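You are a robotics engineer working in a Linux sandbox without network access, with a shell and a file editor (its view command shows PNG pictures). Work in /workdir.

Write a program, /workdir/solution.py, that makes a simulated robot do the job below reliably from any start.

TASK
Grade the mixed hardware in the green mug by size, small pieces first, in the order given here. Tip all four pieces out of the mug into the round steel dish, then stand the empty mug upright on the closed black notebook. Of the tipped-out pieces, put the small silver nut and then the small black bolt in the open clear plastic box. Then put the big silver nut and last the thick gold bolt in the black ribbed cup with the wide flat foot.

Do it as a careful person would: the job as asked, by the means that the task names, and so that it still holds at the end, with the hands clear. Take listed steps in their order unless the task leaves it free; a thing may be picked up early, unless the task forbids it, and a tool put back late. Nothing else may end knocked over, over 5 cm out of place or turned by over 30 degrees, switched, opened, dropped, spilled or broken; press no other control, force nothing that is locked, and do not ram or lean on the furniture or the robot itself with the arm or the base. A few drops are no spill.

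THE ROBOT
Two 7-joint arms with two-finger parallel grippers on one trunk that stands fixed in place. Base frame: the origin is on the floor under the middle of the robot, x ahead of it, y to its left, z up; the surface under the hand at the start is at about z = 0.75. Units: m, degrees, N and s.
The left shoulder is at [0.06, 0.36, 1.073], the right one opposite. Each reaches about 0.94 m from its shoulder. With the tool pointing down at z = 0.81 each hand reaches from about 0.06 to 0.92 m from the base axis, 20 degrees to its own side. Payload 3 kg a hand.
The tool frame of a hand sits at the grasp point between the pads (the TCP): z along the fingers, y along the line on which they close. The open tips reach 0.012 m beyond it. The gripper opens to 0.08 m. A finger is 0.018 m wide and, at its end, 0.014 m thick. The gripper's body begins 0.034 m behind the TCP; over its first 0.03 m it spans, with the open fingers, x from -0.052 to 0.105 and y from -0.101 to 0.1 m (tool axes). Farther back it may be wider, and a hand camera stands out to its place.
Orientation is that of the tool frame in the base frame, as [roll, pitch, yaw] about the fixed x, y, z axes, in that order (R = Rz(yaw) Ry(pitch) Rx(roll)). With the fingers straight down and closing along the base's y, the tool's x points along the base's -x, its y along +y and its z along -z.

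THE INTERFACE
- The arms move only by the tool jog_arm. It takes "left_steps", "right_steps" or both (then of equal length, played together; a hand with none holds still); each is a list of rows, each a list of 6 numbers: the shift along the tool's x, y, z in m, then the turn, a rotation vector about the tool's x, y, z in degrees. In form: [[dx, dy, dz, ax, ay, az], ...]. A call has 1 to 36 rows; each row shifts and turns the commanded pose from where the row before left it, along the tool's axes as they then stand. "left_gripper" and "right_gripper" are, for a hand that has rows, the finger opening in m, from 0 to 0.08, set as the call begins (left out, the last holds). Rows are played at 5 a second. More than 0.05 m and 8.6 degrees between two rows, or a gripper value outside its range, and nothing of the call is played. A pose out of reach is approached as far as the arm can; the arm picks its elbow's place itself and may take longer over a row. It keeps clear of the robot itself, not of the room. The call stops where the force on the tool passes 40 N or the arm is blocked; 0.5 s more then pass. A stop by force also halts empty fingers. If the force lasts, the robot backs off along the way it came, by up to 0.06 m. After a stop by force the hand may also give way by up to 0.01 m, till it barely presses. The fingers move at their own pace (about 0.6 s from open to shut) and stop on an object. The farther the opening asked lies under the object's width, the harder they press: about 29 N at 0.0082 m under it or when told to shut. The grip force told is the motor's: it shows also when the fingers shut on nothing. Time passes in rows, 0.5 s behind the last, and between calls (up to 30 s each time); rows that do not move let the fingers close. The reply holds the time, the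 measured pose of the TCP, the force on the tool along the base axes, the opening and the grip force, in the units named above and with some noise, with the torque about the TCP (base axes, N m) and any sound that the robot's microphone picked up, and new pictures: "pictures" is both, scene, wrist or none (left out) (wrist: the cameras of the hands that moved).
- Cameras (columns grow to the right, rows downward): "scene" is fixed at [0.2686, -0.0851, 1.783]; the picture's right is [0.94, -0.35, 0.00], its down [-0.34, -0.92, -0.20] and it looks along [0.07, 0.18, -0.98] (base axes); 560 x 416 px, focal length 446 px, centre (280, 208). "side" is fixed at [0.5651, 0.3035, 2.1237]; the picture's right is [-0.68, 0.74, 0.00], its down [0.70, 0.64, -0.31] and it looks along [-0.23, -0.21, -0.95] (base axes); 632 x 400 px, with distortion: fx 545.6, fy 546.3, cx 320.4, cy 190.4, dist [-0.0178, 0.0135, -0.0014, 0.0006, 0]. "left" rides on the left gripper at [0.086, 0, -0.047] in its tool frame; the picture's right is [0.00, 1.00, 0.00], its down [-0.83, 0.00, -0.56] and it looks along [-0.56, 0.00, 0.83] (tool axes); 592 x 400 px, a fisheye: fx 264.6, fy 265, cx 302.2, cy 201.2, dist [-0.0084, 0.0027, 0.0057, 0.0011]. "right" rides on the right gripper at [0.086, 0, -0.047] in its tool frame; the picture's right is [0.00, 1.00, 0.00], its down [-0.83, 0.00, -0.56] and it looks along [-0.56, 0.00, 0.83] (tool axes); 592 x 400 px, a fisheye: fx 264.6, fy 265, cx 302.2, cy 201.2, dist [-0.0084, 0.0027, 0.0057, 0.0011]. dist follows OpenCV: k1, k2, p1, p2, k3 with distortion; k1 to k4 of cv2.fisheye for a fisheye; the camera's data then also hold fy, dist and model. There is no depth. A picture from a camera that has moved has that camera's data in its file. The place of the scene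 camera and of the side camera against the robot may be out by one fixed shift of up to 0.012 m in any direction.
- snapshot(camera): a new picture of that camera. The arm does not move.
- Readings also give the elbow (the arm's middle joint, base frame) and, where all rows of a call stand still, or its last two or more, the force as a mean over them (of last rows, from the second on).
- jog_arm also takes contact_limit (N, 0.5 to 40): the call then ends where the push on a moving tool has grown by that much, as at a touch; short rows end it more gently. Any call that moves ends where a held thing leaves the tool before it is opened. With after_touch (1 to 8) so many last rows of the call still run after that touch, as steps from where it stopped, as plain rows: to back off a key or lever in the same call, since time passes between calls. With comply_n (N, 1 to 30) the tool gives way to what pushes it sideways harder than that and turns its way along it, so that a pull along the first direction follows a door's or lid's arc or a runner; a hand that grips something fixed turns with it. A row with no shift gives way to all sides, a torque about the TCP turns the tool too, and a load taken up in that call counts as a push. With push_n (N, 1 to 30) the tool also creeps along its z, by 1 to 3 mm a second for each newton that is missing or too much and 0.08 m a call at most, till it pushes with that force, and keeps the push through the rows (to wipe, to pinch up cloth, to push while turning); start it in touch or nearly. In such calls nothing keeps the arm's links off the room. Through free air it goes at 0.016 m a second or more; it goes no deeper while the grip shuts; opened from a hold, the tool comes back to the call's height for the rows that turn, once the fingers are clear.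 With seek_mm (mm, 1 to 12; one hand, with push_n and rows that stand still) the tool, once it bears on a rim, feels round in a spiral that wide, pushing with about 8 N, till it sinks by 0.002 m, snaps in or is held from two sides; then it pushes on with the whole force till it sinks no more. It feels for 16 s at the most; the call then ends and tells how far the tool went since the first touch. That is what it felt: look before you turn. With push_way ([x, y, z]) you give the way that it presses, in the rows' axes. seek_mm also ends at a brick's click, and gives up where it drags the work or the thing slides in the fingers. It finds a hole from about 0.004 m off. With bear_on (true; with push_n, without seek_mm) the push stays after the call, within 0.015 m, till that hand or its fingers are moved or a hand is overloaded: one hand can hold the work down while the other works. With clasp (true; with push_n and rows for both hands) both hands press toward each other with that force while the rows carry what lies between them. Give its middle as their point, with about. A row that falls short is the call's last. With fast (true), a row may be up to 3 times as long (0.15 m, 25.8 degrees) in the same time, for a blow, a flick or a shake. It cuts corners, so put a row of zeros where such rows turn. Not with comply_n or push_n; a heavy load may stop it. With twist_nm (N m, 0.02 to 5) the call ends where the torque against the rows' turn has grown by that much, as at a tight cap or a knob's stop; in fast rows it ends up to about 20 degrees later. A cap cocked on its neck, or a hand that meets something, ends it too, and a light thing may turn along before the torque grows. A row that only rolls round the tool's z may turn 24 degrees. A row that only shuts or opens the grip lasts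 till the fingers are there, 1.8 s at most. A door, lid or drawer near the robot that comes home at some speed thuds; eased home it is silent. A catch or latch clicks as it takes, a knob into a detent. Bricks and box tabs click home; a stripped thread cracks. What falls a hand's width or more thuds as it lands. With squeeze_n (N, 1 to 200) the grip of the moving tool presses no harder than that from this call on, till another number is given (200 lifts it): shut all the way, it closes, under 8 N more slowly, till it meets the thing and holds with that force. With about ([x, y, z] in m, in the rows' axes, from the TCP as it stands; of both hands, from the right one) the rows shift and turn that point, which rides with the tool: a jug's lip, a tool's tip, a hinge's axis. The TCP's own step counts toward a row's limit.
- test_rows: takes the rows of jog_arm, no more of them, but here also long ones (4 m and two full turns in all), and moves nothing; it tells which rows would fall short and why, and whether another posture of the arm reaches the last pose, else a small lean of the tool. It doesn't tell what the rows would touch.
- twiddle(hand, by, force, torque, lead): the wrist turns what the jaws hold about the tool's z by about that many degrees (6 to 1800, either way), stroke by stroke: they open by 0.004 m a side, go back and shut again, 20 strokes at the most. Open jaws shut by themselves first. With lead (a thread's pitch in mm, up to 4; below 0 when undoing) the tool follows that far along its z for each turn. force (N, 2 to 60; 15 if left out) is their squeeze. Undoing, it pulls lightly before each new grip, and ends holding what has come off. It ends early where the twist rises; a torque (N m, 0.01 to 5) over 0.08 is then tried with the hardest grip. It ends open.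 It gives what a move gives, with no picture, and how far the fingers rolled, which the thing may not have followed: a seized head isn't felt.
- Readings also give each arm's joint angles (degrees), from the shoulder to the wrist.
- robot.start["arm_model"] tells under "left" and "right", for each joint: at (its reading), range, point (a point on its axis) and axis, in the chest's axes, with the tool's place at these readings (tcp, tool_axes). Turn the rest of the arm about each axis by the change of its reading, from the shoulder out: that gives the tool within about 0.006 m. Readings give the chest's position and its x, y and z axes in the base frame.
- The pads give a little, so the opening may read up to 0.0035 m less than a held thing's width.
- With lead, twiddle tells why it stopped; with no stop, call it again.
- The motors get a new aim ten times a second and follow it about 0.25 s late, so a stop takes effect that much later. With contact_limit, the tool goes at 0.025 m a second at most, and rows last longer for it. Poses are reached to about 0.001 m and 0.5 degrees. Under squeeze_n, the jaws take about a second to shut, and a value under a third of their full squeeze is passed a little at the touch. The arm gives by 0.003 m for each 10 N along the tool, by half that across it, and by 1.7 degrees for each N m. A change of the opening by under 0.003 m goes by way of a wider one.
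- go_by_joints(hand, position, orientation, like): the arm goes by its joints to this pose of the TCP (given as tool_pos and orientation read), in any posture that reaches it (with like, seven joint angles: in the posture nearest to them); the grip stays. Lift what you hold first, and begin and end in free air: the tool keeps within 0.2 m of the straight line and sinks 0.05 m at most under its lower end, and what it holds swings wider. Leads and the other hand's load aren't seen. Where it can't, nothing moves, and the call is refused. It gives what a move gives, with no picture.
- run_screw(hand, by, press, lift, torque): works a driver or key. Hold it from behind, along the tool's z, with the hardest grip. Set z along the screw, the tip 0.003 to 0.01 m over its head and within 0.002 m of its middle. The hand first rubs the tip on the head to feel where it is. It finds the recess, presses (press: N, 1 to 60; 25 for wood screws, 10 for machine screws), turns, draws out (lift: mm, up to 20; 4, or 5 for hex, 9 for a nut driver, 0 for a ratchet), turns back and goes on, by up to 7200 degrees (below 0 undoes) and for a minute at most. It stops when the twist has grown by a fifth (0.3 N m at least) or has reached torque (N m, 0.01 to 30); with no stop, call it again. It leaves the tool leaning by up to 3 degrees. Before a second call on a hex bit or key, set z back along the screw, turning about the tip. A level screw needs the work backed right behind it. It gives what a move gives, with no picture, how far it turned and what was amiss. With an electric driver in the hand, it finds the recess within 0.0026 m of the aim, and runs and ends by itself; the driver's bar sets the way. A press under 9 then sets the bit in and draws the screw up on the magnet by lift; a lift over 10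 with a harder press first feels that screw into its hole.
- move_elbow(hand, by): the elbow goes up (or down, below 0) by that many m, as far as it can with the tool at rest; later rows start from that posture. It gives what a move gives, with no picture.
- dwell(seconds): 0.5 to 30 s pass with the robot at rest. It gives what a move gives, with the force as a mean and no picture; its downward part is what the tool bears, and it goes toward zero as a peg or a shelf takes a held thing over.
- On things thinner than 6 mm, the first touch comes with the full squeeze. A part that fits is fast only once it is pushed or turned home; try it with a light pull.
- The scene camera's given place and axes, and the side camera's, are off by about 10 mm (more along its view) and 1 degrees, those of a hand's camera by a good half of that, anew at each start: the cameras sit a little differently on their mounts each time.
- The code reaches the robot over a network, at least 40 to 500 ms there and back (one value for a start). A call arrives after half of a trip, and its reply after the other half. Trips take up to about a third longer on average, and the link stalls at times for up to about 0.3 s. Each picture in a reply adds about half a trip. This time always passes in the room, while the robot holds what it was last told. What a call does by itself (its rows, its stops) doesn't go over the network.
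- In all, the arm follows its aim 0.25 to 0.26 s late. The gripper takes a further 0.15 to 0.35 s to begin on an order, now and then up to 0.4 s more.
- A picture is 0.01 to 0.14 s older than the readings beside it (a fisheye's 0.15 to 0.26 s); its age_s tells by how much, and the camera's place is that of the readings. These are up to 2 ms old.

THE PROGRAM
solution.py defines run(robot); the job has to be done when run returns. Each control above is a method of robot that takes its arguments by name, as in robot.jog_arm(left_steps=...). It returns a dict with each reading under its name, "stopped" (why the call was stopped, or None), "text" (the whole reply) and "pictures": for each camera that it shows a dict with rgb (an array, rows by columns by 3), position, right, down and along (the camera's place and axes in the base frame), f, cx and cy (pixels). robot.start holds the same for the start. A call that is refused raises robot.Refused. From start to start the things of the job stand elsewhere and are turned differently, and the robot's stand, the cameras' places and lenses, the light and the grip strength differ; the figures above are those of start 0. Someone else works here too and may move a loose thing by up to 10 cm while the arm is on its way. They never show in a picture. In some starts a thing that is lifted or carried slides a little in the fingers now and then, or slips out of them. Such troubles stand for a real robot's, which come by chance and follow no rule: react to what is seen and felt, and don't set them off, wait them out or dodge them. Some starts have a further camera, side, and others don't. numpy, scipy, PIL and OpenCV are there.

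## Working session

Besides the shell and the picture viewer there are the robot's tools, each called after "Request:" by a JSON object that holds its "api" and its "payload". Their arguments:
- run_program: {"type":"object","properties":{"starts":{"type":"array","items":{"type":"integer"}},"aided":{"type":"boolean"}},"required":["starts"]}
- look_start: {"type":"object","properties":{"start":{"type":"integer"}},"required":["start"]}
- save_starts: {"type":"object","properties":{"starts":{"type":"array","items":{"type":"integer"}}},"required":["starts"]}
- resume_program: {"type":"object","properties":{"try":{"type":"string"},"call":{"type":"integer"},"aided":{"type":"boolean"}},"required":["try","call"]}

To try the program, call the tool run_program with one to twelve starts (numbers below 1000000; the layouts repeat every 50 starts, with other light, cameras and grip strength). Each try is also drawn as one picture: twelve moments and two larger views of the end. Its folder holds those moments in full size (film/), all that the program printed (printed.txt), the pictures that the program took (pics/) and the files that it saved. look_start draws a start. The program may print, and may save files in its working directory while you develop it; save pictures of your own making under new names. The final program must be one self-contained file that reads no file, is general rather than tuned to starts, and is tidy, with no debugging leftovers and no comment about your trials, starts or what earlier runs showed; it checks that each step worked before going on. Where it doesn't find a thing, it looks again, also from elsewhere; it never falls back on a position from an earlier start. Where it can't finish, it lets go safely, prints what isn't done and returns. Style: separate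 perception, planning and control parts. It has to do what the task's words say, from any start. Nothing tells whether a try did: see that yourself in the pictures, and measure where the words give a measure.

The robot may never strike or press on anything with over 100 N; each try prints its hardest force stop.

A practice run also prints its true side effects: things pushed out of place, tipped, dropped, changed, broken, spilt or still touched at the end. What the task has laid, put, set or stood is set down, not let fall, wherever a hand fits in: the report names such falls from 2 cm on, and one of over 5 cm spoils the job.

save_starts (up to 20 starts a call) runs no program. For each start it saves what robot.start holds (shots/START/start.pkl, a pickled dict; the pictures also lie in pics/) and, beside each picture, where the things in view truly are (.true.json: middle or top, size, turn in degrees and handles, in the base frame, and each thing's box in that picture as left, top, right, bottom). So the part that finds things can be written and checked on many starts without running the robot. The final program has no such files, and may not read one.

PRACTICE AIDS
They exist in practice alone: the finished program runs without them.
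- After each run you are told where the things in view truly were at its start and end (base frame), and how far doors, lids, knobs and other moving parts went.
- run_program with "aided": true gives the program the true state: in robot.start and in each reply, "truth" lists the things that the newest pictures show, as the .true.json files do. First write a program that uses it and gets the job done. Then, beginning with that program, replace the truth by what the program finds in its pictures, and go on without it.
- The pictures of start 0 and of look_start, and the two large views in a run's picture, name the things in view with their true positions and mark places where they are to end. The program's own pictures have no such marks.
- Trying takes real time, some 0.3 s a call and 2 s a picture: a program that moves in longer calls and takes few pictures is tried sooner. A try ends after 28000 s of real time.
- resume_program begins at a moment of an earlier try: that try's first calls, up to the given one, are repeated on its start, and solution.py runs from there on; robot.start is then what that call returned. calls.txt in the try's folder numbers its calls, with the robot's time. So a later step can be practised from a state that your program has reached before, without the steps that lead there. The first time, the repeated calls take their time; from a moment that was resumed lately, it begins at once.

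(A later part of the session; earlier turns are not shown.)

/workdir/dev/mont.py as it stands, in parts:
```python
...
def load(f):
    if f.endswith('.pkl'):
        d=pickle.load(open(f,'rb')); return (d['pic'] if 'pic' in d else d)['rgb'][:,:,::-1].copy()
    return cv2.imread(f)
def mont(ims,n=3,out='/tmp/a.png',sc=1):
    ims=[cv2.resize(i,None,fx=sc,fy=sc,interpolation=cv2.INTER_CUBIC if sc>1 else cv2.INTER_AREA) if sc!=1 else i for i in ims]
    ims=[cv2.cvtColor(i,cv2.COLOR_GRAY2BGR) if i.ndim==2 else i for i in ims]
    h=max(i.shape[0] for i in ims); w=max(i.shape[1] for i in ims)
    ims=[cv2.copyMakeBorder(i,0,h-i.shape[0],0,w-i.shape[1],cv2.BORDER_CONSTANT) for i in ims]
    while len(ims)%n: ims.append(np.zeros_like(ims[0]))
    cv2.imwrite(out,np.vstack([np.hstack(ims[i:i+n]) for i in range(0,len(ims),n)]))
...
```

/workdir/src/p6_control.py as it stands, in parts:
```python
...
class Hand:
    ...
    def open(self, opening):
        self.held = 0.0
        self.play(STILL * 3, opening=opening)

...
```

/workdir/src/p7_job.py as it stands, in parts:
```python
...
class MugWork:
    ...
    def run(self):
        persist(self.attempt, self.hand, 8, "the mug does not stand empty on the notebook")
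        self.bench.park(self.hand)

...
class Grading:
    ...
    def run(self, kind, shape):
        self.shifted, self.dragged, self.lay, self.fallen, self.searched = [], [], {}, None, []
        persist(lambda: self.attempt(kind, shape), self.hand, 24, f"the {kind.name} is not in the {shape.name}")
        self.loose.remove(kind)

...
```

```bash
cd /workdir; cat src/p7_job.py
```

```text
# ======================================================================================
# The job
# ======================================================================================

ORDER = ((SMALL_NUT, BOX), (BLACK_BOLT, BOX), (BIG_NUT, CUP), (GOLD_BOLT, CUP))
# Place, yaw and pitch of the left camera while it surveys the table; the right one mirrors it.
SURVEY = (((0.36, 0.22, 1.17), 0, 18), ((0.42, 0.36, 1.02), -55, 10), ((0.36, 0.30, 1.00), 0, -5),
          ((0.44, 0.28, 1.00), 55, 30), ((0.45, 0.28, 1.02), 0, 45), ((0.62, 0.16, 1.03), 0, 12))
WORK_AREA = (0.6, 0.05), 0.5
SEARCH_GRID = list(itertools.product((0.34, 0.53, 0.72), (-0.34, -0.17, 0.0, 0.17, 0.34)))
TABLE_EDGE = 0.22       # nothing lies nearer to the robot, and the forearm would sweep low to look there
MOVED_BY = 0.125        # how far to search for a thing that someone may have moved


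def persist(attempt, hand, tries, failure):
    """Repeats an attempt until it tells of success."""
    for _ in range(tries):
        try:
            if attempt():
                return
        except Setback as setback:
            print(f"{failure}: {setback}; trying again")
            if isinstance(setback, Unreached):
                hand.unwind()
    raise Unfinished(failure)


class Bench:
    """The two hands and what is known of the things on the table."""

    def __init__(self, robot):
        self.left, self.right = Hand(robot, "left"), Hand(robot, "right")
        self.table = 0.75
        self.things = {}
        self.first_views = []   # of the table before anything was moved
        self.doubted = None     # the place of a thing that the last check has not borne out

    def others(self, shape=None):
        return [thing for thing in self.things.values() if thing.shape is not shape]

    def survey(self):
        """Calibrates both cameras and finds the things."""
        hands = self.left, self.right
        views = [[hand.view() for hand in hands]]
        for (x, y, z), yaw, pitch in SURVEY:
            views.append(look_with_both(hands, [camera_pose((x, y, z), yaw, pitch),
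                                                camera_pose((x, -y - 0.05, z), -yaw, pitch)]))
        levels = []
        for hand, own in zip(hands, zip(*views)):
            hand.mount, level = calibrate(own, self.table)
            levels.append(level)
        self.table = float(np.mean(levels))
        self.first_views = [view for pair in views for view in pair]
        overview = [view for pair in views[:2] + views[-3:] for view in pair]
        for shape in (MUG, DISH, NOTEBOOK, BOX, CUP):
            thing = find_thing(overview, shape, at(WORK_AREA[0], self.table), WORK_AREA[1], self.others())
            if thing:
                self.things[shape] = thing

    def travel(self, hand, goal, **options):
        """Takes a hand over everything to a pose."""
        if hand.wound_up and not hand.held:
            hand.unwind()
        level = self.table + 0.1 if apart(hand.pose[0], goal[0]) > 0.12 else 0.0
        hand.move(plan_transfer(hand.reach, hand.pose, goal, level, self.others()), **options)

    def park(self, hand):
        """Takes a hand out of the other's way."""
        place = np.array([0.4, 0.5 * np.sign(hand.reach.shoulder[1]), 1.1])

        def attempt():
            if np.linalg.norm(hand.pose[0] - place) > 0.06:
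                self.travel(hand, (place, downward(hand.reach.bearing(place))), within=0.06)
            return True

        persist(attempt, hand, 3, f"the {hand.side} hand is not out of the way")

    def look_down(self, hand, target, tips, yaw, offset, **options):
        """A view of a point from nearly overhead; None if the hand cannot get there."""
        pose = plan_vantage(hand.reach, target, target - offset * heading(yaw), tips, yaw, self.others())
        if pose is None:
            return None
        self.travel(hand, pose, rest=3, picture=True, **options)
        return hand.view()

    def support(self, point):
        """The height of the surface under a point."""
        return max([self.table] + [thing.floor[2] for thing in self.others(MUG) if thing.holds(point)])

    def recognise(self, view, shape, spot, reach, lookalikes=()):
        """Looks for a thing around a spot; the mug may stand on another thing."""
        if shape is not MUG:
            taken = [thing for thing in self.others(shape) if thing.shape is not MUG]
            return find_thing([view], shape, at(spot, self.table), reach, [*taken, *lookalikes])
        levels = [self.table] + [base.floor[2] for base in self.others()
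                                 if base.shape in (NOTEBOOK, DISH) and base.holds(at(spot, 0), -reach)]
        found = [find_thing([view], shape, at(spot, level), reach, lookalikes) for level in levels]
        found = [mug for mug in found if mug and abs(self.support(mug.foot) - mug.foot[2]) < 0.004]
        return max(found, key=lambda mug: mug.score, default=None)

    def home_in(self, hand, shape, spot, higher, lookalikes, **options):
        """Looks at a spot and follows what shows there till it is right below; gives it with the view."""
        for rise in (higher, 0.0, 0.0):
            target = at(spot, self.table + shape.top.z)
            view = self.look_down(hand, target, target[2] + 0.06 + rise, hand.reach.easy_way(spot), 0.05, **options)
            thing = view and self.recognise(view, shape, spot, MOVED_BY + rise, lookalikes)
            if not thing:
                break
            if apart(thing.foot, spot) < 0.02 and not rise:
                return thing, view
            spot = thing.foot
        return None, None

    def is_genuine(self, hand, thing, view):
        """Whether views from two sides bear out a find: from above alone, other things may look the same."""
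        top = thing.foot + thing.shape.top.z * UP
        sides = [self.look_down(hand, top, top[2] + 0.06, hand.reach.easy_way(top) + off, 0.09) for off in (60, -60)]
        return find_thing([view, *filter(None, sides)], thing.shape, thing.foot, 0.025) is not None

    def locate(self, hand, shape, **options):
        """Finds a thing from right above it: where it was last, or else by a search; gives it with the view."""
        known, lookalikes = self.things.get(shape), []
        near = known.foot if known else WORK_AREA[0]
        spots = [(near, 0.0)] if known else []
        spots += [(spot, 0.1) for spot in [near, *sorted(SEARCH_GRID, key=lambda spot: apart(spot, near))]]
        for spot, higher in spots:
            thing, view = self.home_in(hand, shape, spot, higher, lookalikes, **options)
            if not thing:
                continue
            as_expected = known and self.doubted is None and apart(thing.foot, near) < 0.02
            if as_expected or self.is_genuine(hand, thing, view):
                self.things[shape] = thing
                return thing, view
            lookalikes.append(thing)
        raise Unfinished(f"the {shape.name} is nowhere to be seen")

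    def confirm(self, view, shape):
        """Checks with a last view that a thing still stands where the plan has it. The hand may hide much
        of a vessel, so a doubt about one is let pass when a thorough look has just cleared it."""
        thing, doubted, self.doubted = self.things.get(shape), self.doubted, None
        if thing is None or shape is not MUG and doubted is not None and apart(doubted, thing.foot) < 0.004:
            return
        if not is_there(view, thing):
            self.doubted = thing.foot
            raise Setback(f"the {shape.name} has moved")


class MugWork:
    """Emptying the mug and standing it on the notebook, with the right hand."""

    def __init__(self, bench):
        self.bench, self.hand = bench, bench.right
        self.home = None        # where the mug stood at first
        self.hold = MUG_HOLD    # how it sits in the hand
        self.poured = False

    def look_in(self):
        """Finds the mug from above and sees whether it is empty; gives it with the view."""
        mug, view = self.bench.locate(self.hand, MUG, opening=FULL_OPEN)
        if not mug_is_upright(view, mug):
            raise Unfinished("the mug has fallen over")
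        self.poured = self.poured and mug_is_empty(view, mug)
        return mug, view

    def take(self):
        """Pinches the mug's wall and lifts it."""
        bench, hand = self.bench, self.hand
        if MUG not in bench.things:                     # if it has slipped, it should stand below the hand
            below = hand.pose[0] + hand.pose[1] @ MUG_HOLD[0]
            bench.things[MUG] = Thing(MUG, at(below, bench.support(below)), 0.0, 0.0)
            hand.move([hand.raised(max(bench.table + 0.18 - hand.pose[0][2], 0.02))])
        mug, view = self.look_in()
        self.home = mug.foot if self.home is None else self.home
        path = plan_mug_grip(hand.reach, mug, handle_side([view], mug))
        if path is None:
            raise Unfinished("the mug is out of reach")
        above, on_rim = path
        bench.confirm(hand.look([(above[0] + 0.03 * UP, above[1]), above], opening=0.036), MUG)
        if hand.feel(on_rim, 0.0, limit=4.0) > 0.004 or not hand.shut(200, 0.003, 0.011):
            hand.open(0.036)
            hand.move([hand.raised(0.05)], step=0.02)
            raise Setback("the fingers have missed the mug's wall")
        del bench.things[MUG]
        self.hold = MUG_HOLD
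        hand.move([hand.raised(0.06)], step=0.015)

    def check_hold(self, view):
        """Sees how the mug sits in the hand; if it has turned far, it is put back for a new grip."""
        self.hold = mug_in_hand(view, self.hold)
        room = all(thing.distance(self.home, thing.shape.top) > 0.05 for thing in self.bench.others())
        if room and angle_between(self.hold[1], MUG_HOLD[1]) > 25:
            self.set_down(self.home)
            raise Setback("the mug has turned in the fingers")

    def glance(self, shape):
        """Carries the mug up to a thing and finds that thing anew."""
        bench, hand = self.bench, self.hand
        spot, distance = bench.things[shape].foot, shape.top.half_x + 0.08
        for shift in 0.05 * np.array([0 * X, 0 * X, X, -X, Y, -Y]):
            path = plan_glance(hand.reach, spot + shift, distance, bench.table + 0.175, bench.others())
            if path is None:
                continue
            view = hand.look(path, step=0.035, swing=7.0)
            thing = bench.recognise(view, shape, spot, MOVED_BY)
            if thing and apart(thing.foot, spot) < 0.025:
                bench.things[shape] = thing
                self.check_hold(view)
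                return thing
            spot = thing.foot if thing else spot
        raise Unfinished(f"the {shape.name} is not to be seen within reach")

    def pour(self):
        """Tips the mug out over the dish, and rights it again."""
        dish = self.glance(DISH)
        path = plan_pour(self.hand.reach, self.hold, dish)
        if path is None:
            raise Unfinished("the dish is out of reach")
        descent, swirl, emptying, ascent = path
        self.hand.move(descent, step=0.02, swing=6.0)
        self.hand.move(swirl)
        self.hand.move(emptying, swing=3.0, rest=1)
        self.poured = True
        self.hand.move(ascent, step=0.03, swing=7.0)

    def set_down(self, foot):
        """Lowers the mug until it stands, and lets go."""
        hand = self.hand
        path = plan_stand(hand.reach, self.hold, foot)
        if path is None:
            raise Unfinished("the place for the mug is out of reach")
        hand.move(path, step=0.025, swing=7.0, rest=1)
        if not 0.003 < hand.feel(hand.raised(-0.022), 0.022, 0.003, 4.0):
            hand.move([hand.raised(0.05)], step=0.02)
            raise Setback("the mug has found nothing to stand on")
        hand.open(0.03)
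        self.bench.things[MUG] = Thing(MUG, foot, 0.0, 0.0)
        hand.move([hand.raised(0.05)], step=0.02)

    def stand(self):
        """Stands the mug on the notebook and tells whether it is seen there, upright and empty."""
        bench = self.bench
        notebook = self.glance(NOTEBOOK)
        self.set_down(notebook.floor)
        mug, view = self.look_in()
        notebook = bench.things[NOTEBOOK] = bench.recognise(view, NOTEBOOK, notebook.foot, MOVED_BY) or notebook
        return self.poured and notebook.holds(mug.foot, MUG.base.corner)

    def attempt(self):
        """Goes on from wherever the last attempt has ended; tells whether the mug is where it belongs."""
        for shape in (DISH, NOTEBOOK):
            if shape not in self.bench.things:
                self.bench.locate(self.hand, shape)
        if not self.hand.held:
            self.take()
        if not self.poured:
            self.pour()
        return self.stand()

    def run(self):
        persist(self.attempt, self.hand, 8, "the mug does not stand empty on the notebook")
        self.bench.park(self.hand)

    def let_go(self):
        """Stands a mug that is still held on the notebook."""
        if self.hand.held:
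            self.set_down(self.bench.things[NOTEBOOK].floor)


class Grading:
    """Moving the pieces from the dish to their vessels, with the left hand."""

    def __init__(self, bench):
        self.bench, self.hand = bench, bench.left
        self.loose = [kind for kind, _ in ORDER]
        self.graded = {BOX: {}, CUP: {}}
        self.failed = []        # the aims of the grasps that have come to nothing
        self.shifted = []       # the kinds that the hand has tried to move to make room, in turn
        self.dragged = []       # those of them that were dragged
        self.lay = {}           # where each kind lay in the dish before that
        self.variation = itertools.cycle((0, 18, -18))      # of the yaws from which a site is seen
        self.grasp = None
        self.fallen = None      # where the piece at hand was last known to be, if not in the dish
        self.searched = []      # the spots around which it has been looked for in vain

    def look_round(self, point, tips, offset, count=5):
        """Views of a point from all round."""
        hand = self.hand
        middle = hand.reach.bearing(point) + hand.reach.easy_yaw + next(self.variation)
        yaws = middle + np.linspace(-1, 1, count) * min(115, 40 * (count - 1))
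        if wrap(azimuth(hand.pose[1][:, 1]) - 90, middle) > middle:
            yaws = yaws[::-1]
        views = [self.bench.look_down(hand, point, tips, yaw, offset, opening=FULL_OPEN) for yaw in yaws]
        return [view for view in views if view]

    def inspect(self, site, kinds, count=5):
        """Finds pieces on a site; gives the site as it now stands, too."""
        bench = self.bench
        for _ in range(3):
            tips = max(site.floor[2] + 0.045, site.rim[2] + 0.015)
            views = self.look_round(site.floor, tips, min(0.05, site.shape.top.half_y + 0.012), count)
            if len(views) < 2:
                break
            if site.shape is PATCH:
                return site, find_pieces(views, kinds, site)
            seen = find_again(views, site)
            if seen:
                bench.things[site.shape] = seen
                return seen, find_pieces(views, kinds, seen)
            site, _ = bench.locate(self.hand, site.shape)
        raise Setback(f"the {site.shape.name} cannot be seen well")

    def plan(self, site, piece, pieces):
        """A grasp for a piece; None if it is covered, or is to be laid flat first."""
        neighbours = [other for other in pieces.values() if other is not piece]
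        too_tall = piece.kind is GOLD_BOLT and piece.stands and site.shape is DISH
        if too_tall and self.dragged.count(piece.kind) < 3 or any(covers(other, piece) for other in neighbours):
            return None
        floor = max(site.floor[2], piece.bottom - 0.005)
        return plan_grasp(self.hand.reach, piece, floor, neighbours, self.bench.others(), self.failed)

    def pick(self, site, grasp):
        """Pinches a piece and lifts it over the site's rim."""
        bench, hand = self.bench, self.hand
        place, axes = grasp.pose
        above = at(place, max(grasp.clear + 0.004, site.rim[2] + TIP + 0.006)), axes
        bench.travel(hand, above, opening=grasp.opening, rest=3, picture=True)
        bench.confirm(hand.view(), site.shape)
        self.failed.append(grasp.aim)
        hand.move([(at(place, grasp.clear), axes)], step=0.005, rest=1, contact_limit=3.0)
        short = hand.feel(grasp.pose, 0.012)
        if hand.reply["stopped"] and short < 0.002:
            hand.move([hand.raised(SKIM)])
        if short > 0.002 or not hand.shut(SQUEEZE, 0.5 * grasp.kind.narrowest, grasp.width + 0.002):
            hand.open(grasp.opening)
            hand.move([above], step=0.015)
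            raise Setback(f"the fingers have missed the {grasp.kind.name}")
        self.grasp = grasp
        hand.move([above], step=0.012)
        self.failed = []

    def put(self, vessel, inside):
        """Sets the held piece down in a vessel."""
        bench, hand = self.bench, self.hand
        opening = max(hand.held, self.grasp.kind.narrowest) + 0.004
        pose = plan_release(hand.reach, self.grasp, opening, vessel, inside, bench.others())
        if pose is None:
            raise Unfinished(f"the hand finds no way into the {vessel.shape.name}")
        above = at(pose[0], max(pose[0][2], vessel.rim[2] + TIP) + 0.018), pose[1]
        bench.travel(hand, above, rest=3, picture=True)
        bench.confirm(hand.view(), vessel.shape)
        if hand.feel(pose, 0.006, 0.003) > 0.008 and hand.pose[0][2] > vessel.rim[2] + TIP - 0.003:
            hand.move([above], step=0.015)
            raise Setback(f"the hand has met the {vessel.shape.name}")
        hand.open(opening)
        hand.move([above], step=0.012)

    def drag(self, dish, piece, pieces):
        """Draws a piece into the open with the shut finger tips."""
        bench, hand = self.bench, self.hand
        neighbours = [other for other in pieces.values() if other is not piece]
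        plan = plan_drag(hand.reach, piece, neighbours, bench.others(), dish.floor)
        if plan is None:
            raise Setback(f"the {piece.kind.name} is out of reach")
        (place, axes), shift = plan
        above = at(place, max(place[2], dish.rim[2] + TIP) + 0.008), axes
        bench.travel(hand, above, opening=0.0, rest=3, picture=True)
        bench.confirm(hand.view(), DISH)
        hand.feel((place - 0.004 * UP, axes), 0.01, limit=2.0)
        hand.play(STILL * 3 + rows_through(hand.pose, [(hand.pose[0] + shift, axes)], 0.003), push_n=3)
        hand.move([(at(hand.pose[0], above[0][2]), axes)], step=0.015)

    def in_the_way(self, kind, pieces):
        """The pieces that keep the fingers from this kind, itself included; if it is unseen, all that may
        hide it. The likeliest to help when moved comes first."""
        target = pieces.get(kind)

        def merit(piece):
            other = target and piece is not target
            nearness = 3 * covers(piece, target) - 200 * gap_between(piece, target) if other else 0
            return nearness + 100 * piece.middle[2] - 1.5 * self.shifted.count(piece.kind) - (piece is target)

        self.lay = {piece.kind: piece.middle for piece in pieces.values()} | self.lay
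        if target:
            near = [piece for piece in pieces.values() if gap_between(piece, target) < 0.02]
        else:
            near = [piece for piece in pieces.values() if apart(piece.middle, self.lay[piece.kind]) < 0.015]
        return sorted(near, key=merit, reverse=True)

    def make_room(self, dish, kind, near, pieces):
        """Moves one of the near pieces into the open. An awkward pinch takes turns with dragging."""
        for piece in near:
            grasp, tries = self.plan(dish, piece, pieces), self.shifted.count(piece.kind)
            if grasp and (grasp.good and tries < 4 or grasp.cost < 2 * GOOD_GRASP and tries % 2 == 0):
                self.shifted.append(piece.kind)
                self.pick(dish, grasp)
                if piece.kind is not kind or not grasp.firm:
                    self.put(dish, list(pieces.values()))
                return
        self.shifted.append(near[0].kind)
        self.dragged.append(near[0].kind)
        self.drag(dish, near[0], pieces)

    def hiding_places(self, spot, goal):
        """Where a piece that fell at a spot may lie, the likeliest first: in the vessel below, where a
        wide look round shows something new, or at either end of its way."""
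        bench = self.bench
        vessels = [thing for thing in bench.others(MUG) if thing.shape is not NOTEBOOK]
        yield from (vessel for vessel in vessels if vessel.holds(spot, -0.02))
        for middle in (spot, (spot + bench.things[DISH].foot) / 2):
            middle = at(middle, bench.table + 0.003)
            if views := self.look_round(middle, bench.table + 0.18, 0.08):
                specks = new_specks(bench.first_views, views, middle, bench.others(NOTEBOOK))
                for speck in specks[specks[:, 0] > TABLE_EDGE][:3]:
                    yield Thing(PATCH, at(speck, bench.support(speck)), 0.0, 0.0)
        yield from (vessel for vessel in vessels if vessel.shape in (DISH, goal) and not vessel.holds(spot, -0.02))

    def search(self, kind, shape):
        """Looks for a fallen piece; gives the site where it shows best and what is seen there."""
        finds = []
        for site in self.hiding_places(self.fallen, shape):
            kinds = self.loose if site.shape is DISH else [kind, *self.graded.get(site.shape, ())]
            try:
                site, pieces = self.inspect(site, kinds)
            except Setback:
                continue
            if kind in pieces:
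                if site.shape is PATCH or pieces[kind].score > kind.enough + 0.1:
                    return site, pieces
                finds.append((site, pieces))
        if not finds:
            self.searched.append(self.fallen)
            self.fallen, self.lay = None, {}
            raise (Setback if len(self.searched) < 3 else Unfinished)(f"the {kind.name} is nowhere to be seen")
        return max(finds, key=lambda find: find[1][kind].score)

    def fetch(self, kind, shape):
        """Takes a step towards holding the piece; tells whether it is found in its vessel instead."""
        if self.fallen is None:
            site, pieces = self.inspect(self.bench.things[DISH], self.loose)
        else:
            site, pieces = self.search(kind, shape)
            self.fallen = None if site.shape is DISH else self.fallen
        if site.shape is shape and lies_deep(pieces[kind], site):
            self.graded[shape] = pieces
            return True
        grasp = kind in pieces and self.plan(site, pieces[kind], pieces)
        if grasp and (grasp.good or site.shape is not DISH):
            self.pick(site, grasp)
        elif site.shape is not DISH:
            raise Setback(f"the {kind.name} cannot be gripped where it lies")
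        elif near := self.in_the_way(kind, pieces):
            self.make_room(site, kind, near, pieces)
        else:
            self.fallen = self.searched[-1] if self.searched else site.floor
        return False

    def deliver(self, kind, shape):
        """Puts the held piece in its vessel and tells whether it is seen there."""
        before = self.bench.things.get(shape)
        vessel, _ = self.bench.locate(self.hand, shape)
        inside = list(self.graded[shape].values()) if before and apart(before.foot, vessel.foot) < 0.01 else []
        self.put(vessel, inside)
        self.fallen = vessel.floor
        vessel, pieces = self.inspect(vessel, [kind, *self.graded[shape]], 3)
        if kind not in pieces or not lies_deep(pieces[kind], vessel):
            return False
        self.graded[shape].update(pieces)
        return True

    def attempt(self, kind, shape):
        """Goes on from wherever the last attempt has ended; tells whether the piece is in its vessel."""
        try:
            if self.hand.held and self.grasp.kind is not kind:
                self.put(self.bench.locate(self.hand, DISH)[0], [])
            if not self.hand.held and self.fetch(kind, shape):
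                return True
            return bool(self.hand.held) and self.deliver(kind, shape)
        except Slipped:
            if self.grasp.kind is kind:
                self.fallen = self.hand.pose[0]
            raise

    def run(self, kind, shape):
        self.shifted, self.dragged, self.lay, self.fallen, self.searched = [], [], {}, None, []
        persist(lambda: self.attempt(kind, shape), self.hand, 24, f"the {kind.name} is not in the {shape.name}")
        self.loose.remove(kind)

    def let_go(self):
        """Puts a piece that is still held back in the dish."""
        if self.hand.held:
            self.put(self.bench.locate(self.hand, DISH)[0], [])


def run(robot):
    """Does the steps in their order, and ends with both hands empty and out of the way."""
    bench = Bench(robot)
    mug_work, grading = MugWork(bench), Grading(bench)
    steps = [("tip the pieces into the dish and stand the mug on the notebook", mug_work.run)]
    steps += [(f"put the {kind.name} in the {shape.name}", functools.partial(grading.run, kind, shape))
              for kind, shape in ORDER]
    try:
        bench.survey()
        bench.park(bench.left)
        while steps:
            steps[0][1]()
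            steps.pop(0)
    except (Unfinished, Setback, robot.Refused) as trouble:
        print(f"Stopped: {trouble}. Not done: " + "; ".join(name for name, _ in steps) + ".")
    for work in (mug_work, grading):
        try:
            work.let_go()
            bench.park(work.hand)
        except (Unfinished, Setback, robot.Refused) as trouble:
            print(f"The {work.hand.side} hand is not clear: {trouble}.")
```

```bash
cd /workdir; cat src/p5_plan.py; cat src/p0_base.py
```

```text
# ======================================================================================
# Planning: reach and clearance
# ======================================================================================

by_cost = operator.itemgetter(0)


class Reach:
    """What one arm can do with ease, judged from the place of its wrist."""

    def __init__(self, shoulder):
        self.shoulder = np.asarray(shoulder, float)
        self.easy_yaw = -45.0 * np.sign(shoulder[1])

    def bearing(self, point):
        return azimuth(np.asarray(point) - self.shoulder)

    def easy_way(self, point):
        """A yaw from which the hand can turn far both ways over this point."""
        return self.bearing(at(point, 0)) + self.easy_yaw / 2

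    def allows(self, pose):
        place, axes = pose
        back = self.shoulder - (place - 0.207 * axes[:, 2])
        stretch = np.linalg.norm(back - 0.088 * unit(back - axes[:, 2] * (back @ axes[:, 2])))
        roll = wrap(azimuth(axes[:, 1]) - 90 - self.bearing(place), self.easy_yaw) - self.easy_yaw
        return 0.245 < stretch < 0.69 and abs(roll) < 135

    def leaning(self, axes, place):
        """The pose place(axes), with the tool leant as little as reach demands; None if out of reach."""
        across = heading(self.bearing(place(axes)) + 90)
        for lean in sorted(np.arange(-42, 43, 2.0), key=abs):
            leant = turn(across, lean) @ axes
            if self.allows((place(leant), leant)):
                return place(leant), leant
        return None

    def over(self, point, yaw):
        return self.leaning(downward(yaw), lambda axes: np.asarray(point))


STRAIGHT, FLARE, ROOT = 0.016, 0.75, 0.027      # over its straight tip a finger flares out to its root's thickness


def block(low, high, flare=(0.0, 0.0, 0.0, 0.0)):
    """A box in the tool frame as half spaces; its sides (-x, +x, -y, +y) may widen away from the tips."""
    slopes = np.r_[flare, 0, 0]
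    normals = np.array([-X, X, -Y, Y, -UP, UP]) + np.outer(slopes, UP)
    return normals, np.r_[-low[0], high[0], -low[1], high[1], -low[2], high[2]] + slopes * high[2]


def finger_blocks(opening):
    tip, root = opening / 2 + FINGER, opening / 2 + ROOT
    bend = TIP - STRAIGHT
    knee = bend - (ROOT - FINGER) / FLARE
    return [block((-PAD_HALF, -tip, bend), (PAD_HALF, tip, TIP)),
            block((-PAD_HALF, -tip, knee), (PAD_HALF, tip, bend), (0.1, 0.1, FLARE, FLARE)),
            block((-0.011, -root, -PALM), (0.011, root, knee))]


BODY_BLOCKS = [block((-0.021, -0.101, -0.05), (0.021, 0.101, -PALM), (0.7, 0.7, 0, 0)),
               block((-0.052, -0.104, -0.3), (0.06, 0.104, -0.05)),
               block((0.03, -0.03, -0.1), (0.108, 0.03, -PALM))]
OPEN_HAND = finger_blocks(FULL_OPEN) + BODY_BLOCKS


def lowest(blocks, pose, points, margin):
    """The height of the TCP at which these blocks, grown sideways by margin, come down on a point."""
    place, axes = pose
    offsets = points - at(place, 0)
    height = -np.inf
    for normals, limits in blocks:
        normals = normals @ axes.T
        rise = np.where(np.abs(normals[:, 2]) < 1e-6, 1e-6, normals[:, 2])
        levels = (offsets @ normals.T - limits - margin * np.hypot(normals[:, 0], normals[:, 1])) / rise
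        meets, leaves = levels[:, rise < 0].min(1), levels[:, rise > 0].max(1)
        height = max(height, meets[meets >= leaves].max(initial=-np.inf))
    return height


def cloud_of(things, near=None, radius=0.25):
    points = np.vstack([np.empty((0, 3))] + [thing.cloud() for thing in things])
    return points if near is None else points[np.linalg.norm((points - near)[:, :2], axis=1) < radius]


def plan_vantage(reach, target, eye, tips, yaw, things):
    """A pose with the camera over eye and the finger tips no lower than tips, from which target shows."""
    obstacles = cloud_of(things, eye)
    for change in sorted(np.arange(-180, 180, 20.0), key=abs):
        pose = reach.leaning(downward(yaw + change, 10), lambda axes: at(eye - axes @ CAMERA, tips + TIP))
        if pose is not None:
            place, axes = pose
            place = at(place, max(place[2], lowest(OPEN_HAND, pose, obstacles, 0.015) + 0.01))
            sight = unit((target - place) @ axes - CAMERA)
            if -0.75 < sight[0] < -0.1 and abs(sight[1]) < 0.6 and (axes @ CAMERA)[2] > 0.01:
                return place, axes
    return None


def plan_transfer(reach, start, goal, level, things):
    """Waypoints up from start, across at level or above whatever is near, and down to goal."""
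    obstacles = cloud_of(things)[::5]
    yaws = [wrap(azimuth(axes[:, 1]) - 90, reach.bearing(place) + reach.easy_yaw) for place, axes in (start, goal)]
    count = 1 + int(max(apart(start[0], goal[0]) / 0.06, abs(yaws[1] - yaws[0]) / 45))
    path = [start]
    for share in np.arange(1, count) / count:
        place = start[0] + share * (goal[0] - start[0])
        yaw = yaws[0] + share * (yaws[1] - yaws[0])
        path.append(reach.over(at(place, max(place[2], level)), yaw) or (place, downward(yaw)))
    path.append(goal)
    level = max([level] + [lowest(OPEN_HAND, pose, obstacles, 0.03) + 0.015 for pose in path])
    return [(at(place, max(place[2], level)), axes) for place, axes in path] + [goal]


# ======================================================================================
# Planning: the mug
# ======================================================================================

# The mug's frame has its origin in the middle of the rim, z up its axis and x towards the lip that
# pours. The fingers pinch the wall on its right, leaning so that the hand ends above the dish.
MUG_GRIP = np.array([0.0, -0.0368, -0.010]), downward(0, -40)
MUG_HOLD = -MUG_GRIP[1].T @ MUG_GRIP[0], MUG_GRIP[1].T
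LIP = np.array([0.039, 0.0, 0.0])


def carrying(hold, place, yaw, tilt=0.0, point=np.zeros(3)):
    """The tool pose that puts this point of the held mug at place, with the mug tipped towards yaw."""
    mug_axes = turn(UP, yaw) @ turn(Y, tilt)
    axes = mug_axes @ hold[1].T
    return place - mug_axes @ point - axes @ hold[0], axes


def first_in_reach(reach, paths):
    return next((path for path in paths if all(reach.allows(pose) for pose in path)), None)


def plan_mug_grip(reach, mug, handle):
    """Above the rim and on it, with the handle out of the camera's way and on top while pouring."""
    return first_in_reach(reach, ([carrying(MUG_HOLD, mug.rim + rise * UP, handle - behind) for rise in (0.035, 0.0)]
                                  for behind in (145, 130, 160, 115, 175, 100, 190, 85)))


def plan_glance(reach, spot, distance, level, things):
    """Holds the mug beside a spot, with the spot on its right where the camera sees past it. The mug keeps
    off the shoulder and over free table: off the things, and no nearer to the table's edge than they are."""
    front, options = min(thing.foot[0] for thing in things), []
    for off, aside in itertools.product(range(15, 151, 15), (105, 90, 75, 60)):
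        place = at(spot - distance * heading(reach.bearing(spot) + off - aside), level)
        crowding = max(0.0, front - place[0], 0.365 - apart(place, reach.shoulder),
                       *(0.06 - thing.distance(place, thing.shape.top) for thing in things))
        options.append((abs(off - 90) - 1.5 * aside + 5000 * crowding,
                        [carrying(MUG_HOLD, place, reach.bearing(spot) + off, 45, MUG_GRIP[0])]))
    return first_in_reach(reach, (path for _, path in sorted(options, key=by_cost)))


def plan_pour(reach, hold, dish):
    """Four paths: down to the dish, a slow tipping with the lip circling to spread the pieces, the
    last of the tipping, and up again."""
    for yaw in reach.bearing(dish.foot) + np.array([90, 105, 75, 120, 60, 135]):
        def lip(rise, tilt, ahead=-0.035, aside=0.0):
            return carrying(hold, dish.rim + turn(UP, yaw) @ [ahead, -aside, rise], yaw, tilt, LIP)

        swirl = [lip(0.011 + i * 4e-5, 92 + 0.3 * i, -0.031 - 0.012 * ahead, 0.026 * aside)
                 for i, (ahead, aside, _) in enumerate(heading(60.0 * np.arange(67)))]
        paths = ([lip(0.105, 45), lip(0.055, 70), swirl[0]], swirl[1:], [lip(0.022, 120), lip(0.03, 126)],
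                 [lip(0.05, 85), lip(0.11, 45)])
        if all(reach.allows(pose) for path in paths for pose in path):
            return paths
    return None


def plan_stand(reach, hold, foot):
    """Upright over the place, and just above it."""
    def poses(yaw):
        return [carrying(hold, foot + (MUG.top.z + rise) * UP, yaw) for rise in (0.052, 0.008)]
    return first_in_reach(reach, (poses(reach.bearing(foot) + off) for off in (60, 45, 75, 30, 90, 15, 105, 0, 120)))


# ======================================================================================
# Planning: the nuts and bolts
# ======================================================================================

@dataclass
class Grasp:
    """A planned pinch of a piece."""
    kind: Hardware
    aim: tuple          # the place of the pinch and its yaw
    pose: tuple         # with the finger tips at their final height
    opening: float
    width: float        # of the piece between the pads
    clear: float        # the height of the TCP at which the fingers are above all that is near
    load: np.ndarray    # points on the held piece, in the tool frame
    firm: bool          # enough of the piece is between the pads to carry it far
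    cost: float

    @property
    def good(self):
        return self.firm and self.cost < GOOD_GRASP


GOOD_GRASP = 8.0        # a costlier grasp is tried only after the neighbours have been cleared away
SKIM = 0.0013           # the finger tips keep this far off a floor
SQUEEZE = 18.0
DRAG = 0.036


def finger_room(own, others):
    """For points in grasp axes (x across the pads, y along the closing line, z over the tips):
    the places of the two pads when open, and how far they keep from everything."""
    beside = own[(np.abs(own[:, 0]) < PAD_HALF + 0.002) & (own[:, 2] > -0.001), 1]
    low, high = beside.min(), beside.max()
    others = others[others[:, 2] > -0.001]
    thick = np.clip(FINGER + FLARE * (others[:, 2] - STRAIGHT), FINGER, ROOT)
    best = -1.0, low, high
    for margin in (0.003, 0.002, 0.001, 0.0003):
        lane = np.abs(others[:, 0]) < PAD_HALF + margin
        ahead = others[:, 1] > (low + high) / 2
        rooms = (low - (others[:, 1] + thick)[lane & ~ahead].max(initial=-1.0),
                 (others[:, 1] - thick)[lane & ahead].min(initial=1.0) - high)
        gaps = np.clip(np.array(rooms) * 0.55, 0.0012, 0.005)
        best = max(best, (min(margin, *(rooms - gaps), *gaps), low - gaps[0], high + gaps[1]))
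    return best


def pinches(piece, own, near, floor, yaw, rise, failed):
    """The ways to pinch a piece with upright fingers at this yaw and rise over the floor. Each has a cost,
    the tips' place, the opening, the piece's width, whether it holds firmly, and the piece about the tips."""
    narrowest = piece.kind.shank or (piece.kind.height if piece.stands else piece.kind.flats)
    frame, origin = turn(UP, yaw), at(piece.middle, floor + rise)
    points, others = (own - origin) @ frame, (near - origin) @ frame
    for shift in np.arange(-0.018, 0.0181, 0.0015):
        moved = points - shift * X
        between = moved[np.abs(moved[:, 0]) < PAD_HALF]
        pinched = between[between[:, 2] > (0.003 if rise > SKIM else 0.001)]
        if len(pinched) < 8:
            continue
        width, share = np.ptp(pinched[:, 1]), np.ptp(pinched[:, 0]) / min(np.ptp(points[:, 0]), 0.017)
        tapers = np.ptp(between[between[:, 2] > 0, 1]) > width + 0.0015
        if share < 0.35 or tapers or not 0.9 * narrowest < width < narrowest + 0.009:
            continue
        room, low, high = finger_room(moved, others - shift * X)
        if room < -0.0005:
            continue
        tips = origin + frame @ [shift, (low + high) / 2, 0]
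        misses = sum(apart(tips, place) < 0.006 and abs(wrap(yaw - tried, 0, 180)) < 25 for place, tried in failed)
        cost = (1.6 * (3 - 1000 * room) + 200 * (width - narrowest) + 9 * max(0.9 - share, 0) + 120 * abs(shift)
                + 1.5 * (rise > SKIM) + 4 * misses)
        yield cost, tips, high - low, width, share > 0.6, (moved - np.median(pinched[:, 1]) * Y) @ frame.T


def dip(axes, opening):
    """How far a corner of the finger tips reaches below their middle when the tool leans."""
    return PAD_HALF * abs(axes[2, 0]) + (opening / 2 + FINGER) * abs(axes[2, 1])


def pinch_place(tips, opening, axes):
    """The TCP for a pinch at tips. The more the fingers lean, the more they pinch with their low corners."""
    to_corner = -np.sign(axes[2, 0]) * min(3 * axes[2, 0] ** 2, 0.85) * PAD_HALF * at(axes[:, 0], 0)
    return tips - to_corner - TIP * axes[:, 2] + dip(axes, opening) * UP


def plan_grasp(reach, piece, floor, neighbours, things, failed):
    """The cheapest pinch for which the whole hand has room, leaning if need be; None if there is none."""
    own = piece.cloud()
    if 0 < piece.bottom - floor < 0.0025:
        own = own - (piece.bottom - floor) * UP
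    near, around = cloud_of(neighbours + things, piece.middle, 0.06), cloud_of(things, piece.middle)
    options = []
    for yaw, rise in itertools.product(np.arange(0, 180, 6.0), (SKIM, 0.004, 0.007, 0.011)):
        for cost, *pinch in sorted(pinches(piece, own, near, floor, yaw, rise, failed), key=by_cost)[:2]:
            options += [(cost + 0.25 * abs(pitch), yaw, pitch, *pinch) for pitch in range(-32, 33, 8)]
    best = None
    for cost, yaw, pitch, tips, opening, width, firm, held in sorted(options, key=by_cost):
        for way in sorted((yaw, yaw + 180), key=lambda way: abs(wrap(way - reach.bearing(tips), -20) + 20)):
            if best and best.cost < cost + 0.01:
                return best
            pose = reach.leaning(downward(way, pitch), functools.partial(pinch_place, tips, opening))
            if pose is None or lowest(BODY_BLOCKS, pose, around, 0.005) > pose[0][2] - 0.001:
                continue
            place, axes = pose
            whole = cost + 25 * abs(axes[2, 1])         # with one finger higher than the other, the pinch is poor
            if best is None or whole < best.cost:
                clear = lowest(finger_blocks(opening), pose, np.vstack([own, near]), 0.003) + 0.002
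                best = Grasp(piece.kind, (tips, yaw), pose, opening, width, max(clear, place[2] + 0.006),
                             (tips + held - place) @ axes, firm, whole)
    return best


def covers(upper, lower):
    """Whether a piece lies on another."""
    gaps = upper.cloud()[::3, None] - lower.cloud()[None, ::3]
    above = gaps[..., 2][np.hypot(gaps[..., 0], gaps[..., 1]) < 0.0012]
    return above.size > 12 and np.median(above) > 0.003


def plan_release(reach, grasp, opening, vessel, inside, things):
    """The pose for letting go in a vessel: as low as the hand fits, apart from the pieces inside, and
    not where the piece would stay perched on a tall one."""
    obstacles, pieces = cloud_of(things, vessel.foot), cloud_of(inside)
    tall = pieces[pieces[:, 2] > vessel.floor[2] + 0.012]
    low, high = grasp.load.min(0), grasp.load.max(0)
    outline = vessel.shape.walls[0]
    margin, span = (0.001, np.linspace(-1, 1, 15)) if vessel.shape is CUP else (0.004, np.linspace(-1, 1, 9))
    grid = np.dstack(np.meshgrid(span * (outline.half_x - 0.012), span * (outline.half_y - 0.012), 0)).reshape(-1, 3)
    best_cost, best = np.inf, None
    for spot in vessel.placed(grid[outline.distance(grid) < -0.011] + outline.z * UP):
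        to_pieces, to_tall = (np.linalg.norm((cloud - spot)[:, :2], axis=1).min(initial=1.0)
                              for cloud in (pieces, tall))
        spot_cost = (-0.5 * min(to_pieces - (high - low)[:2].mean() / 2, 0.03) - 4 * min(to_tall, 0.0045)
                     + 0.02 * apart(spot, vessel.foot))
        for yaw in reach.bearing(spot) + np.arange(-90, 76, 15.0):
            pose = reach.leaning(downward(yaw), lambda axes: at(spot - axes @ (low + high) / 2, vessel.rim[2]))
            if pose is None:
                continue
            load = pose[0] + grasp.load[::2] @ pose[1].T
            wall = -vessel.distance(load, outline).max()
            cost = spot_cost - 0.8 * min(wall, 0.022) - 2 * min(wall, 0.004) + 1e-5 * abs(yaw - reach.bearing(spot))
            if wall < 0.0012 or cost > best_cost:
                continue
            resting = pose[0][2] + vessel.floor[2] - load[:, 2].min()
            height = max(resting, lowest(finger_blocks(opening) + BODY_BLOCKS, pose, obstacles, margin) + 0.0015,
                         lowest(finger_blocks(opening) + [block(low, high)], pose, pieces, 0.0),
                         vessel.floor[2] + TIP + SKIM + dip(pose[1], opening))
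            if cost + height - resting < best_cost:
                best_cost, best = cost + height - resting, (at(pose[0], height), pose[1])
    return best


def plan_drag(reach, piece, neighbours, things, towards):
    """Where to put the shut finger tips on a piece, and the shift that draws it into the open.
    The shift runs slantwise to a level axis, so that the piece slides and does not roll away."""
    own, others = piece.cloud(), cloud_of(neighbours)
    near = cloud_of(neighbours + things, piece.middle, 0.06)
    top = own[own[:, 2] > own[:, 2].max() - 0.0015].mean(0)
    inward = azimuth(towards - top)
    touches = []
    for lead, aside in itertools.product(np.arange(0.0, 0.0071, 0.001), (0.0, -0.004, 0.004, -0.008, 0.008)):
        pose = reach.over(top + turn(UP, inward) @ [lead, aside, TIP], wrap(inward, reach.bearing(top) - 10, 180))
        if pose is not None:
            held_up = lowest(finger_blocks(0.0), pose, near, 0.001) - pose[0][2]
            touches.append((3 * max(held_up, -0.001) + 0.3 * lead + 0.2 * abs(aside), pose))

    def way_cost(way):
        end = own[::8] + DRAG * heading(way)
        crowding = np.linalg.norm((others[::8, None] - end)[..., :2], axis=-1).min(initial=0.02)
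        rolling = abs(heading(way + 90) @ piece.axes[:, 2])
        return 0.1 * max(rolling - 0.75, 0) + 0.3 * np.linalg.norm((end - towards)[:, :2], axis=1).max() - crowding

    if not touches:
        return None
    return min(touches, key=by_cost)[1], DRAG * heading(min(inward + np.arange(-60, 61, 10.0), key=way_cost))


"""Tip the hardware out of the mug, stand the mug on the notebook and grade the pieces by size."""
import functools
import itertools
import operator
from dataclasses import dataclass

import cv2
import numpy as np
from scipy.optimize import least_squares
from scipy.spatial.transform import Rotation

# ======================================================================================
# Geometry
# ======================================================================================

X, Y, UP = np.eye(3)
TIP = 0.012                                  # the finger tips lie this far beyond the TCP
PALM = 0.034                                 # and the palm this far behind it
PAD_HALF = 0.009                             # half the width of a finger
FINGER = 0.014                               # its thickness at the tip
FULL_OPEN = 0.08
CAMERA = np.array([0.086, 0.0, -0.047])      # the hand camera, in the tool frame


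def unit(v):
    v = np.asarray(v, float)
    return v / np.maximum(np.linalg.norm(v, axis=-1, keepdims=True), 1e-12)


def turn(axis, degrees):
    return Rotation.from_rotvec(np.multiply.outer(degrees, axis), degrees=True).as_matrix()


def angle_between(axes, others):
    return np.degrees(Rotation.from_matrix(axes.T @ others).magnitude())


def heading(degrees):
    a = np.radians(degrees)
    return np.stack([np.cos(a), np.sin(a), np.zeros_like(a)], -1)


def azimuth(v):
    return np.degrees(np.arctan2(v[1], v[0]))


def wrap(degrees, middle=0.0, period=360.0):
    """The equivalent angle that is nearest to middle."""
    return (degrees - middle + period / 2) % period + middle - period / 2


def at(point, z):
    return np.array([point[0], point[1], z])


def apart(a, b):
    """Distance on the plan."""
    return float(np.hypot(a[0] - b[0], a[1] - b[1]))


def downward(yaw=0.0, pitch=0.0):
    """Fingers down with the camera behind them along yaw; pitch swings the camera up."""
    return turn(UP, yaw) @ turn(Y, pitch) @ np.diag([-1.0, 1.0, -1.0])


def camera_pose(eye, yaw, pitch):
    """The tool pose that puts the hand camera at eye."""
    axes = downward(yaw, pitch)
    return np.asarray(eye) - axes @ CAMERA, axes
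```

```bash
cd /workdir; cat dev/mont.py; ls runs/039_start44/pics | tail -5; cat runs/039_start44/pics/$(ls runs/039_start44/pics | grep json | tail -1); ls runs/039_start49 runs/039_start49/film; cat src/p3_things.py | sed -n 1,110p
```

```text
import sys,cv2,pickle,numpy as np
def load(f):
    if f.endswith('.pkl'):
        d=pickle.load(open(f,'rb')); return (d['pic'] if 'pic' in d else d)['rgb'][:,:,::-1].copy()
    return cv2.imread(f)
def mont(ims,n=3,out='/tmp/a.png',sc=1):
    ims=[cv2.resize(i,None,fx=sc,fy=sc,interpolation=cv2.INTER_CUBIC if sc>1 else cv2.INTER_AREA) if sc!=1 else i for i in ims]
    ims=[cv2.cvtColor(i,cv2.COLOR_GRAY2BGR) if i.ndim==2 else i for i in ims]
    h=max(i.shape[0] for i in ims); w=max(i.shape[1] for i in ims)
    ims=[cv2.copyMakeBorder(i,0,h-i.shape[0],0,w-i.shape[1],cv2.BORDER_CONSTANT) for i in ims]
    while len(ims)%n: ims.append(np.zeros_like(ims[0]))
    cv2.imwrite(out,np.vstack([np.hstack(ims[i:i+n]) for i in range(0,len(ims),n)]))
if __name__=='__main__':
    mont([load(f) for f in sys.argv[3:]],int(sys.argv[1]),sc=float(sys.argv[2]))
234_left.png
235_left.json
235_left.png
236_left.json
236_left.png
{"position": [0.6403, 0.2256, 0.8729], "right": [0.6272, -0.7789, 0.0009], "down": [-0.7107, -0.5718, 0.4098], "along": [-0.3187, -0.2577, -0.9122], "f": 264.6, "cx": 302.2, "cy": 201.2, "fy": 265.0, "dist": [-0.0084, 0.0027, 0.0057, 0.0011], "model": "fisheye", "age_s": 0.25}runs/039_start49:
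calls.txt
film
film.png
pics
printed.txt
solution.py

runs/039_start49/film:
00_0s.png
01_19s.png
02_73s.png
03_93s.png
04_119s.png
05_141s.png
06_187s.png
07_232s.png
08_276s.png
09_333s.png
10_414s.png
11_490s.png
# ======================================================================================
# Perception: mug, dish, notebook, box and cup
# ======================================================================================

@dataclass(frozen=True)
class Outline:
    """A level rectangle with round corners (or a circle), at a height over the thing's foot."""
    z: float
    half_x: float
    half_y: float
    corner: float

    def distance(self, points):
        """Signed distance on the plan: below zero inside."""
        q = np.abs(points[..., :2]) - [self.half_x - self.corner, self.half_y - self.corner]
        return np.linalg.norm(np.maximum(q, 0), axis=-1) + np.minimum(q.max(-1), 0) - self.corner

    def points(self, count):
        ways = heading(np.arange(0.01, 360, 7.5))
        loop = np.sign(ways) * [self.half_x - self.corner, self.half_y - self.corner, 0] + self.corner * ways
        loop = np.vstack([loop, loop[:1]]) + self.z * UP
        run = np.r_[0, np.cumsum(np.linalg.norm(np.diff(loop, axis=0), axis=1))]
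        return np.stack([np.interp(np.arange(count) * run[-1] / count, run, column) for column in loop.T], 1)


def circle(z, radius):
    return Outline(z, radius, radius, radius)


@dataclass(frozen=True)
class Shape:
    """How a thing looks and what room it takes."""
    name: str
    top: Outline
    base: Outline
    tint: str
    weights: tuple      # of the cues: top edge, base edge, step of the tint at the top, tint in the base
    enough: float       # the least score that counts as seen
    walls: tuple        # outlines from the floor's edge up over the rim

    def skin(self):
        """Points on its walls and rim."""
        loops = [wall.points(150) for wall in self.walls]
        bands = [np.linspace(low, high, 2 + int(np.linalg.norm(high - low, axis=1).max() / 0.004))
                 for low, high in zip(loops, loops[1:])]
        return np.vstack(bands).reshape(-1, 3)


MUG = Shape("green mug", circle(0.095, 0.0378), circle(0.03, 0.039), "green", (0.7, 0.0, 0.0, 0.6), 0.22,
            (circle(0.006, 0.032), circle(0.095, 0.035), circle(0.095, 0.04), circle(0.088, 0.078)))
DISH = Shape("steel dish", circle(0.0425, 0.074), circle(0.0135, 0.0625), "dim", (0.8, 0.5, 0.3, 0.1), 0.24,
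             (circle(0.0135, 0.061), circle(0.042, 0.071), circle(0.042, 0.075)))
NOTEBOOK = Shape("black notebook", Outline(0.012, 0.076, 0.105, 0.004), Outline(0.012, 0.07, 0.1, 0.004),
                 "black", (0.3, 0.0, 0.4, 0.5), 0.42,
                 (Outline(0.013, 0.072, 0.1, 0.004), Outline(0.013, 0.079, 0.106, 0.004)))
BOX = Shape("clear box", Outline(0.058, 0.081, 0.045, 0.022), Outline(0.002, 0.068, 0.032, 0.014),
            "pale", (0.5, 0.3, 0.9, 0.1), 0.3,
            (Outline(0.003, 0.063, 0.028, 0.012), Outline(0.061, 0.074, 0.039, 0.017),
             Outline(0.061, 0.081, 0.045, 0.022)))
CUP = Shape("black cup", circle(0.024, 0.028), circle(0.003, 0.035), "black", (0.5, 0.5, 0.0, 0.4), 0.78,
            (circle(0.003, 0.025), circle(0.024, 0.025), circle(0.024, 0.029)))
# A spot on the table, with a make-believe wall that keeps the hand above whatever may stand around it.
PATCH = Shape("table", circle(0.0, 0.03), circle(0.0, 0.03), "", (), 0.0, (circle(0.0, 0.025), circle(0.05, 0.025)))


@dataclass
class Thing:
    """A shape where it has been found; its foot is the middle of its underside."""
    shape: Shape
    foot: np.ndarray
    yaw: float
    score: float

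    @property
    def rim(self):
        return self.foot + max(wall.z for wall in self.shape.walls) * UP

    @property
    def floor(self):
        return self.foot + self.shape.walls[0].z * UP

    def distance(self, points, outline):
        return outline.distance((points - self.foot) @ turn(UP, self.yaw))

    def holds(self, point, margin=0.0):
        return self.distance(point, self.shape.top) < -margin

    def placed(self, points):
        return self.foot + points @ turn(UP, self.yaw).T

    def cloud(self):
        return self.placed(self.shape.skin)


@functools.lru_cache(maxsize=32)
def tint_map(view, tint):
    """How green, black, dim or pale each pixel is beside the wood, which fills most of a picture."""
    log = np.log(blur(view.rgb.astype(np.float32), 1.0) + 6)
    seen = log[view.clear > 0][::7]
    woody = seen[seen.mean(1) > np.percentile(seen.mean(1), 55)]
    red, green, blue = np.moveaxis(log - np.median(woody, 0), 2, 0)
    if tint == "green":
        return np.clip((green - np.maximum(red, blue)) / 0.3 - 0.5, 0, 1)
    if tint == "black":
        return np.clip(-green / 0.4 - 2.0, 0, 1) * (green - red < 0.6)
    if tint == "dim":
        return np.clip(-green / 0.7, 0, 1) * (green > -1.5)
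    return np.clip((blue - red + 0.05) / 0.17, 0, 1.3) * (green > -0.6) * (blue - red < 0.35)
```

```bash
cd /workdir; cat > dev/boxcheck.py <<'E'
import sys,glob,json,cv2,numpy as np
sys.path.insert(0,'dev')
from mont import mont
def proj(c,p):
    d=np.array(p)-c['position']; v=np.array([d@c['right'],d@c['down'],d@c['along']])
    th=np.arctan2(np.hypot(v[0],v[1]),v[2]); r=np.hypot(v[0],v[1])+1e-9
    return c['cx']+c['f']*th*v[0]/r, c['cy']+c['fy']*th*v[1]/r, np.linalg.norm(d)
def views(run,xy,n=2,rad=0.075,z=0.80):
    out=[]
    for j in sorted(glob.glob(f'runs/{run}/pics/*_left.json')):
        c=json.load(open(j))
        if np.hypot(c['position'][0]-xy[0],c['position'][1]-xy[1])<rad and c['position'][2]<1.0:
            out.append((j,c))
    ims=[]
    for j,c in out[-n:]:
        im=cv2.imread(j[:-4]+'png'); u,v,d=proj(c,[xy[0],xy[1],z])
        h=int(0.085/d*265)
        im=cv2.copyMakeBorder(im,300,300,300,300,cv2.BORDER_CONSTANT)
        cr=im[int(v)+300-h:int(v)+300+h,int(u)+300-h:int(u)+300+h]
        cr=cv2.resize(cr,(330,330),interpolation=cv2.INTER_CUBIC)
        cv2.putText(cr,run[-3:]+' '+j.split('/')[-1][:3],(4,16),0,0.55,(0,0,255),2)
        ims.append(cr)
    return ims
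if __name__=='__main__':
    B={41:(.491,.283),42:(.352,.386),43:(.341,.266),44:(.309,.488),45:(.312,.409),46:(.451,.367),47:(.427,.46),48:(.356,.284),49:(.304,.393)}
    ims=[]
    for s,xy in B.items(): ims+=views(f'039_start{s}',xy)
    mont(ims,6)
E
python3 dev/boxcheck.py
```

```text
(no output)
```

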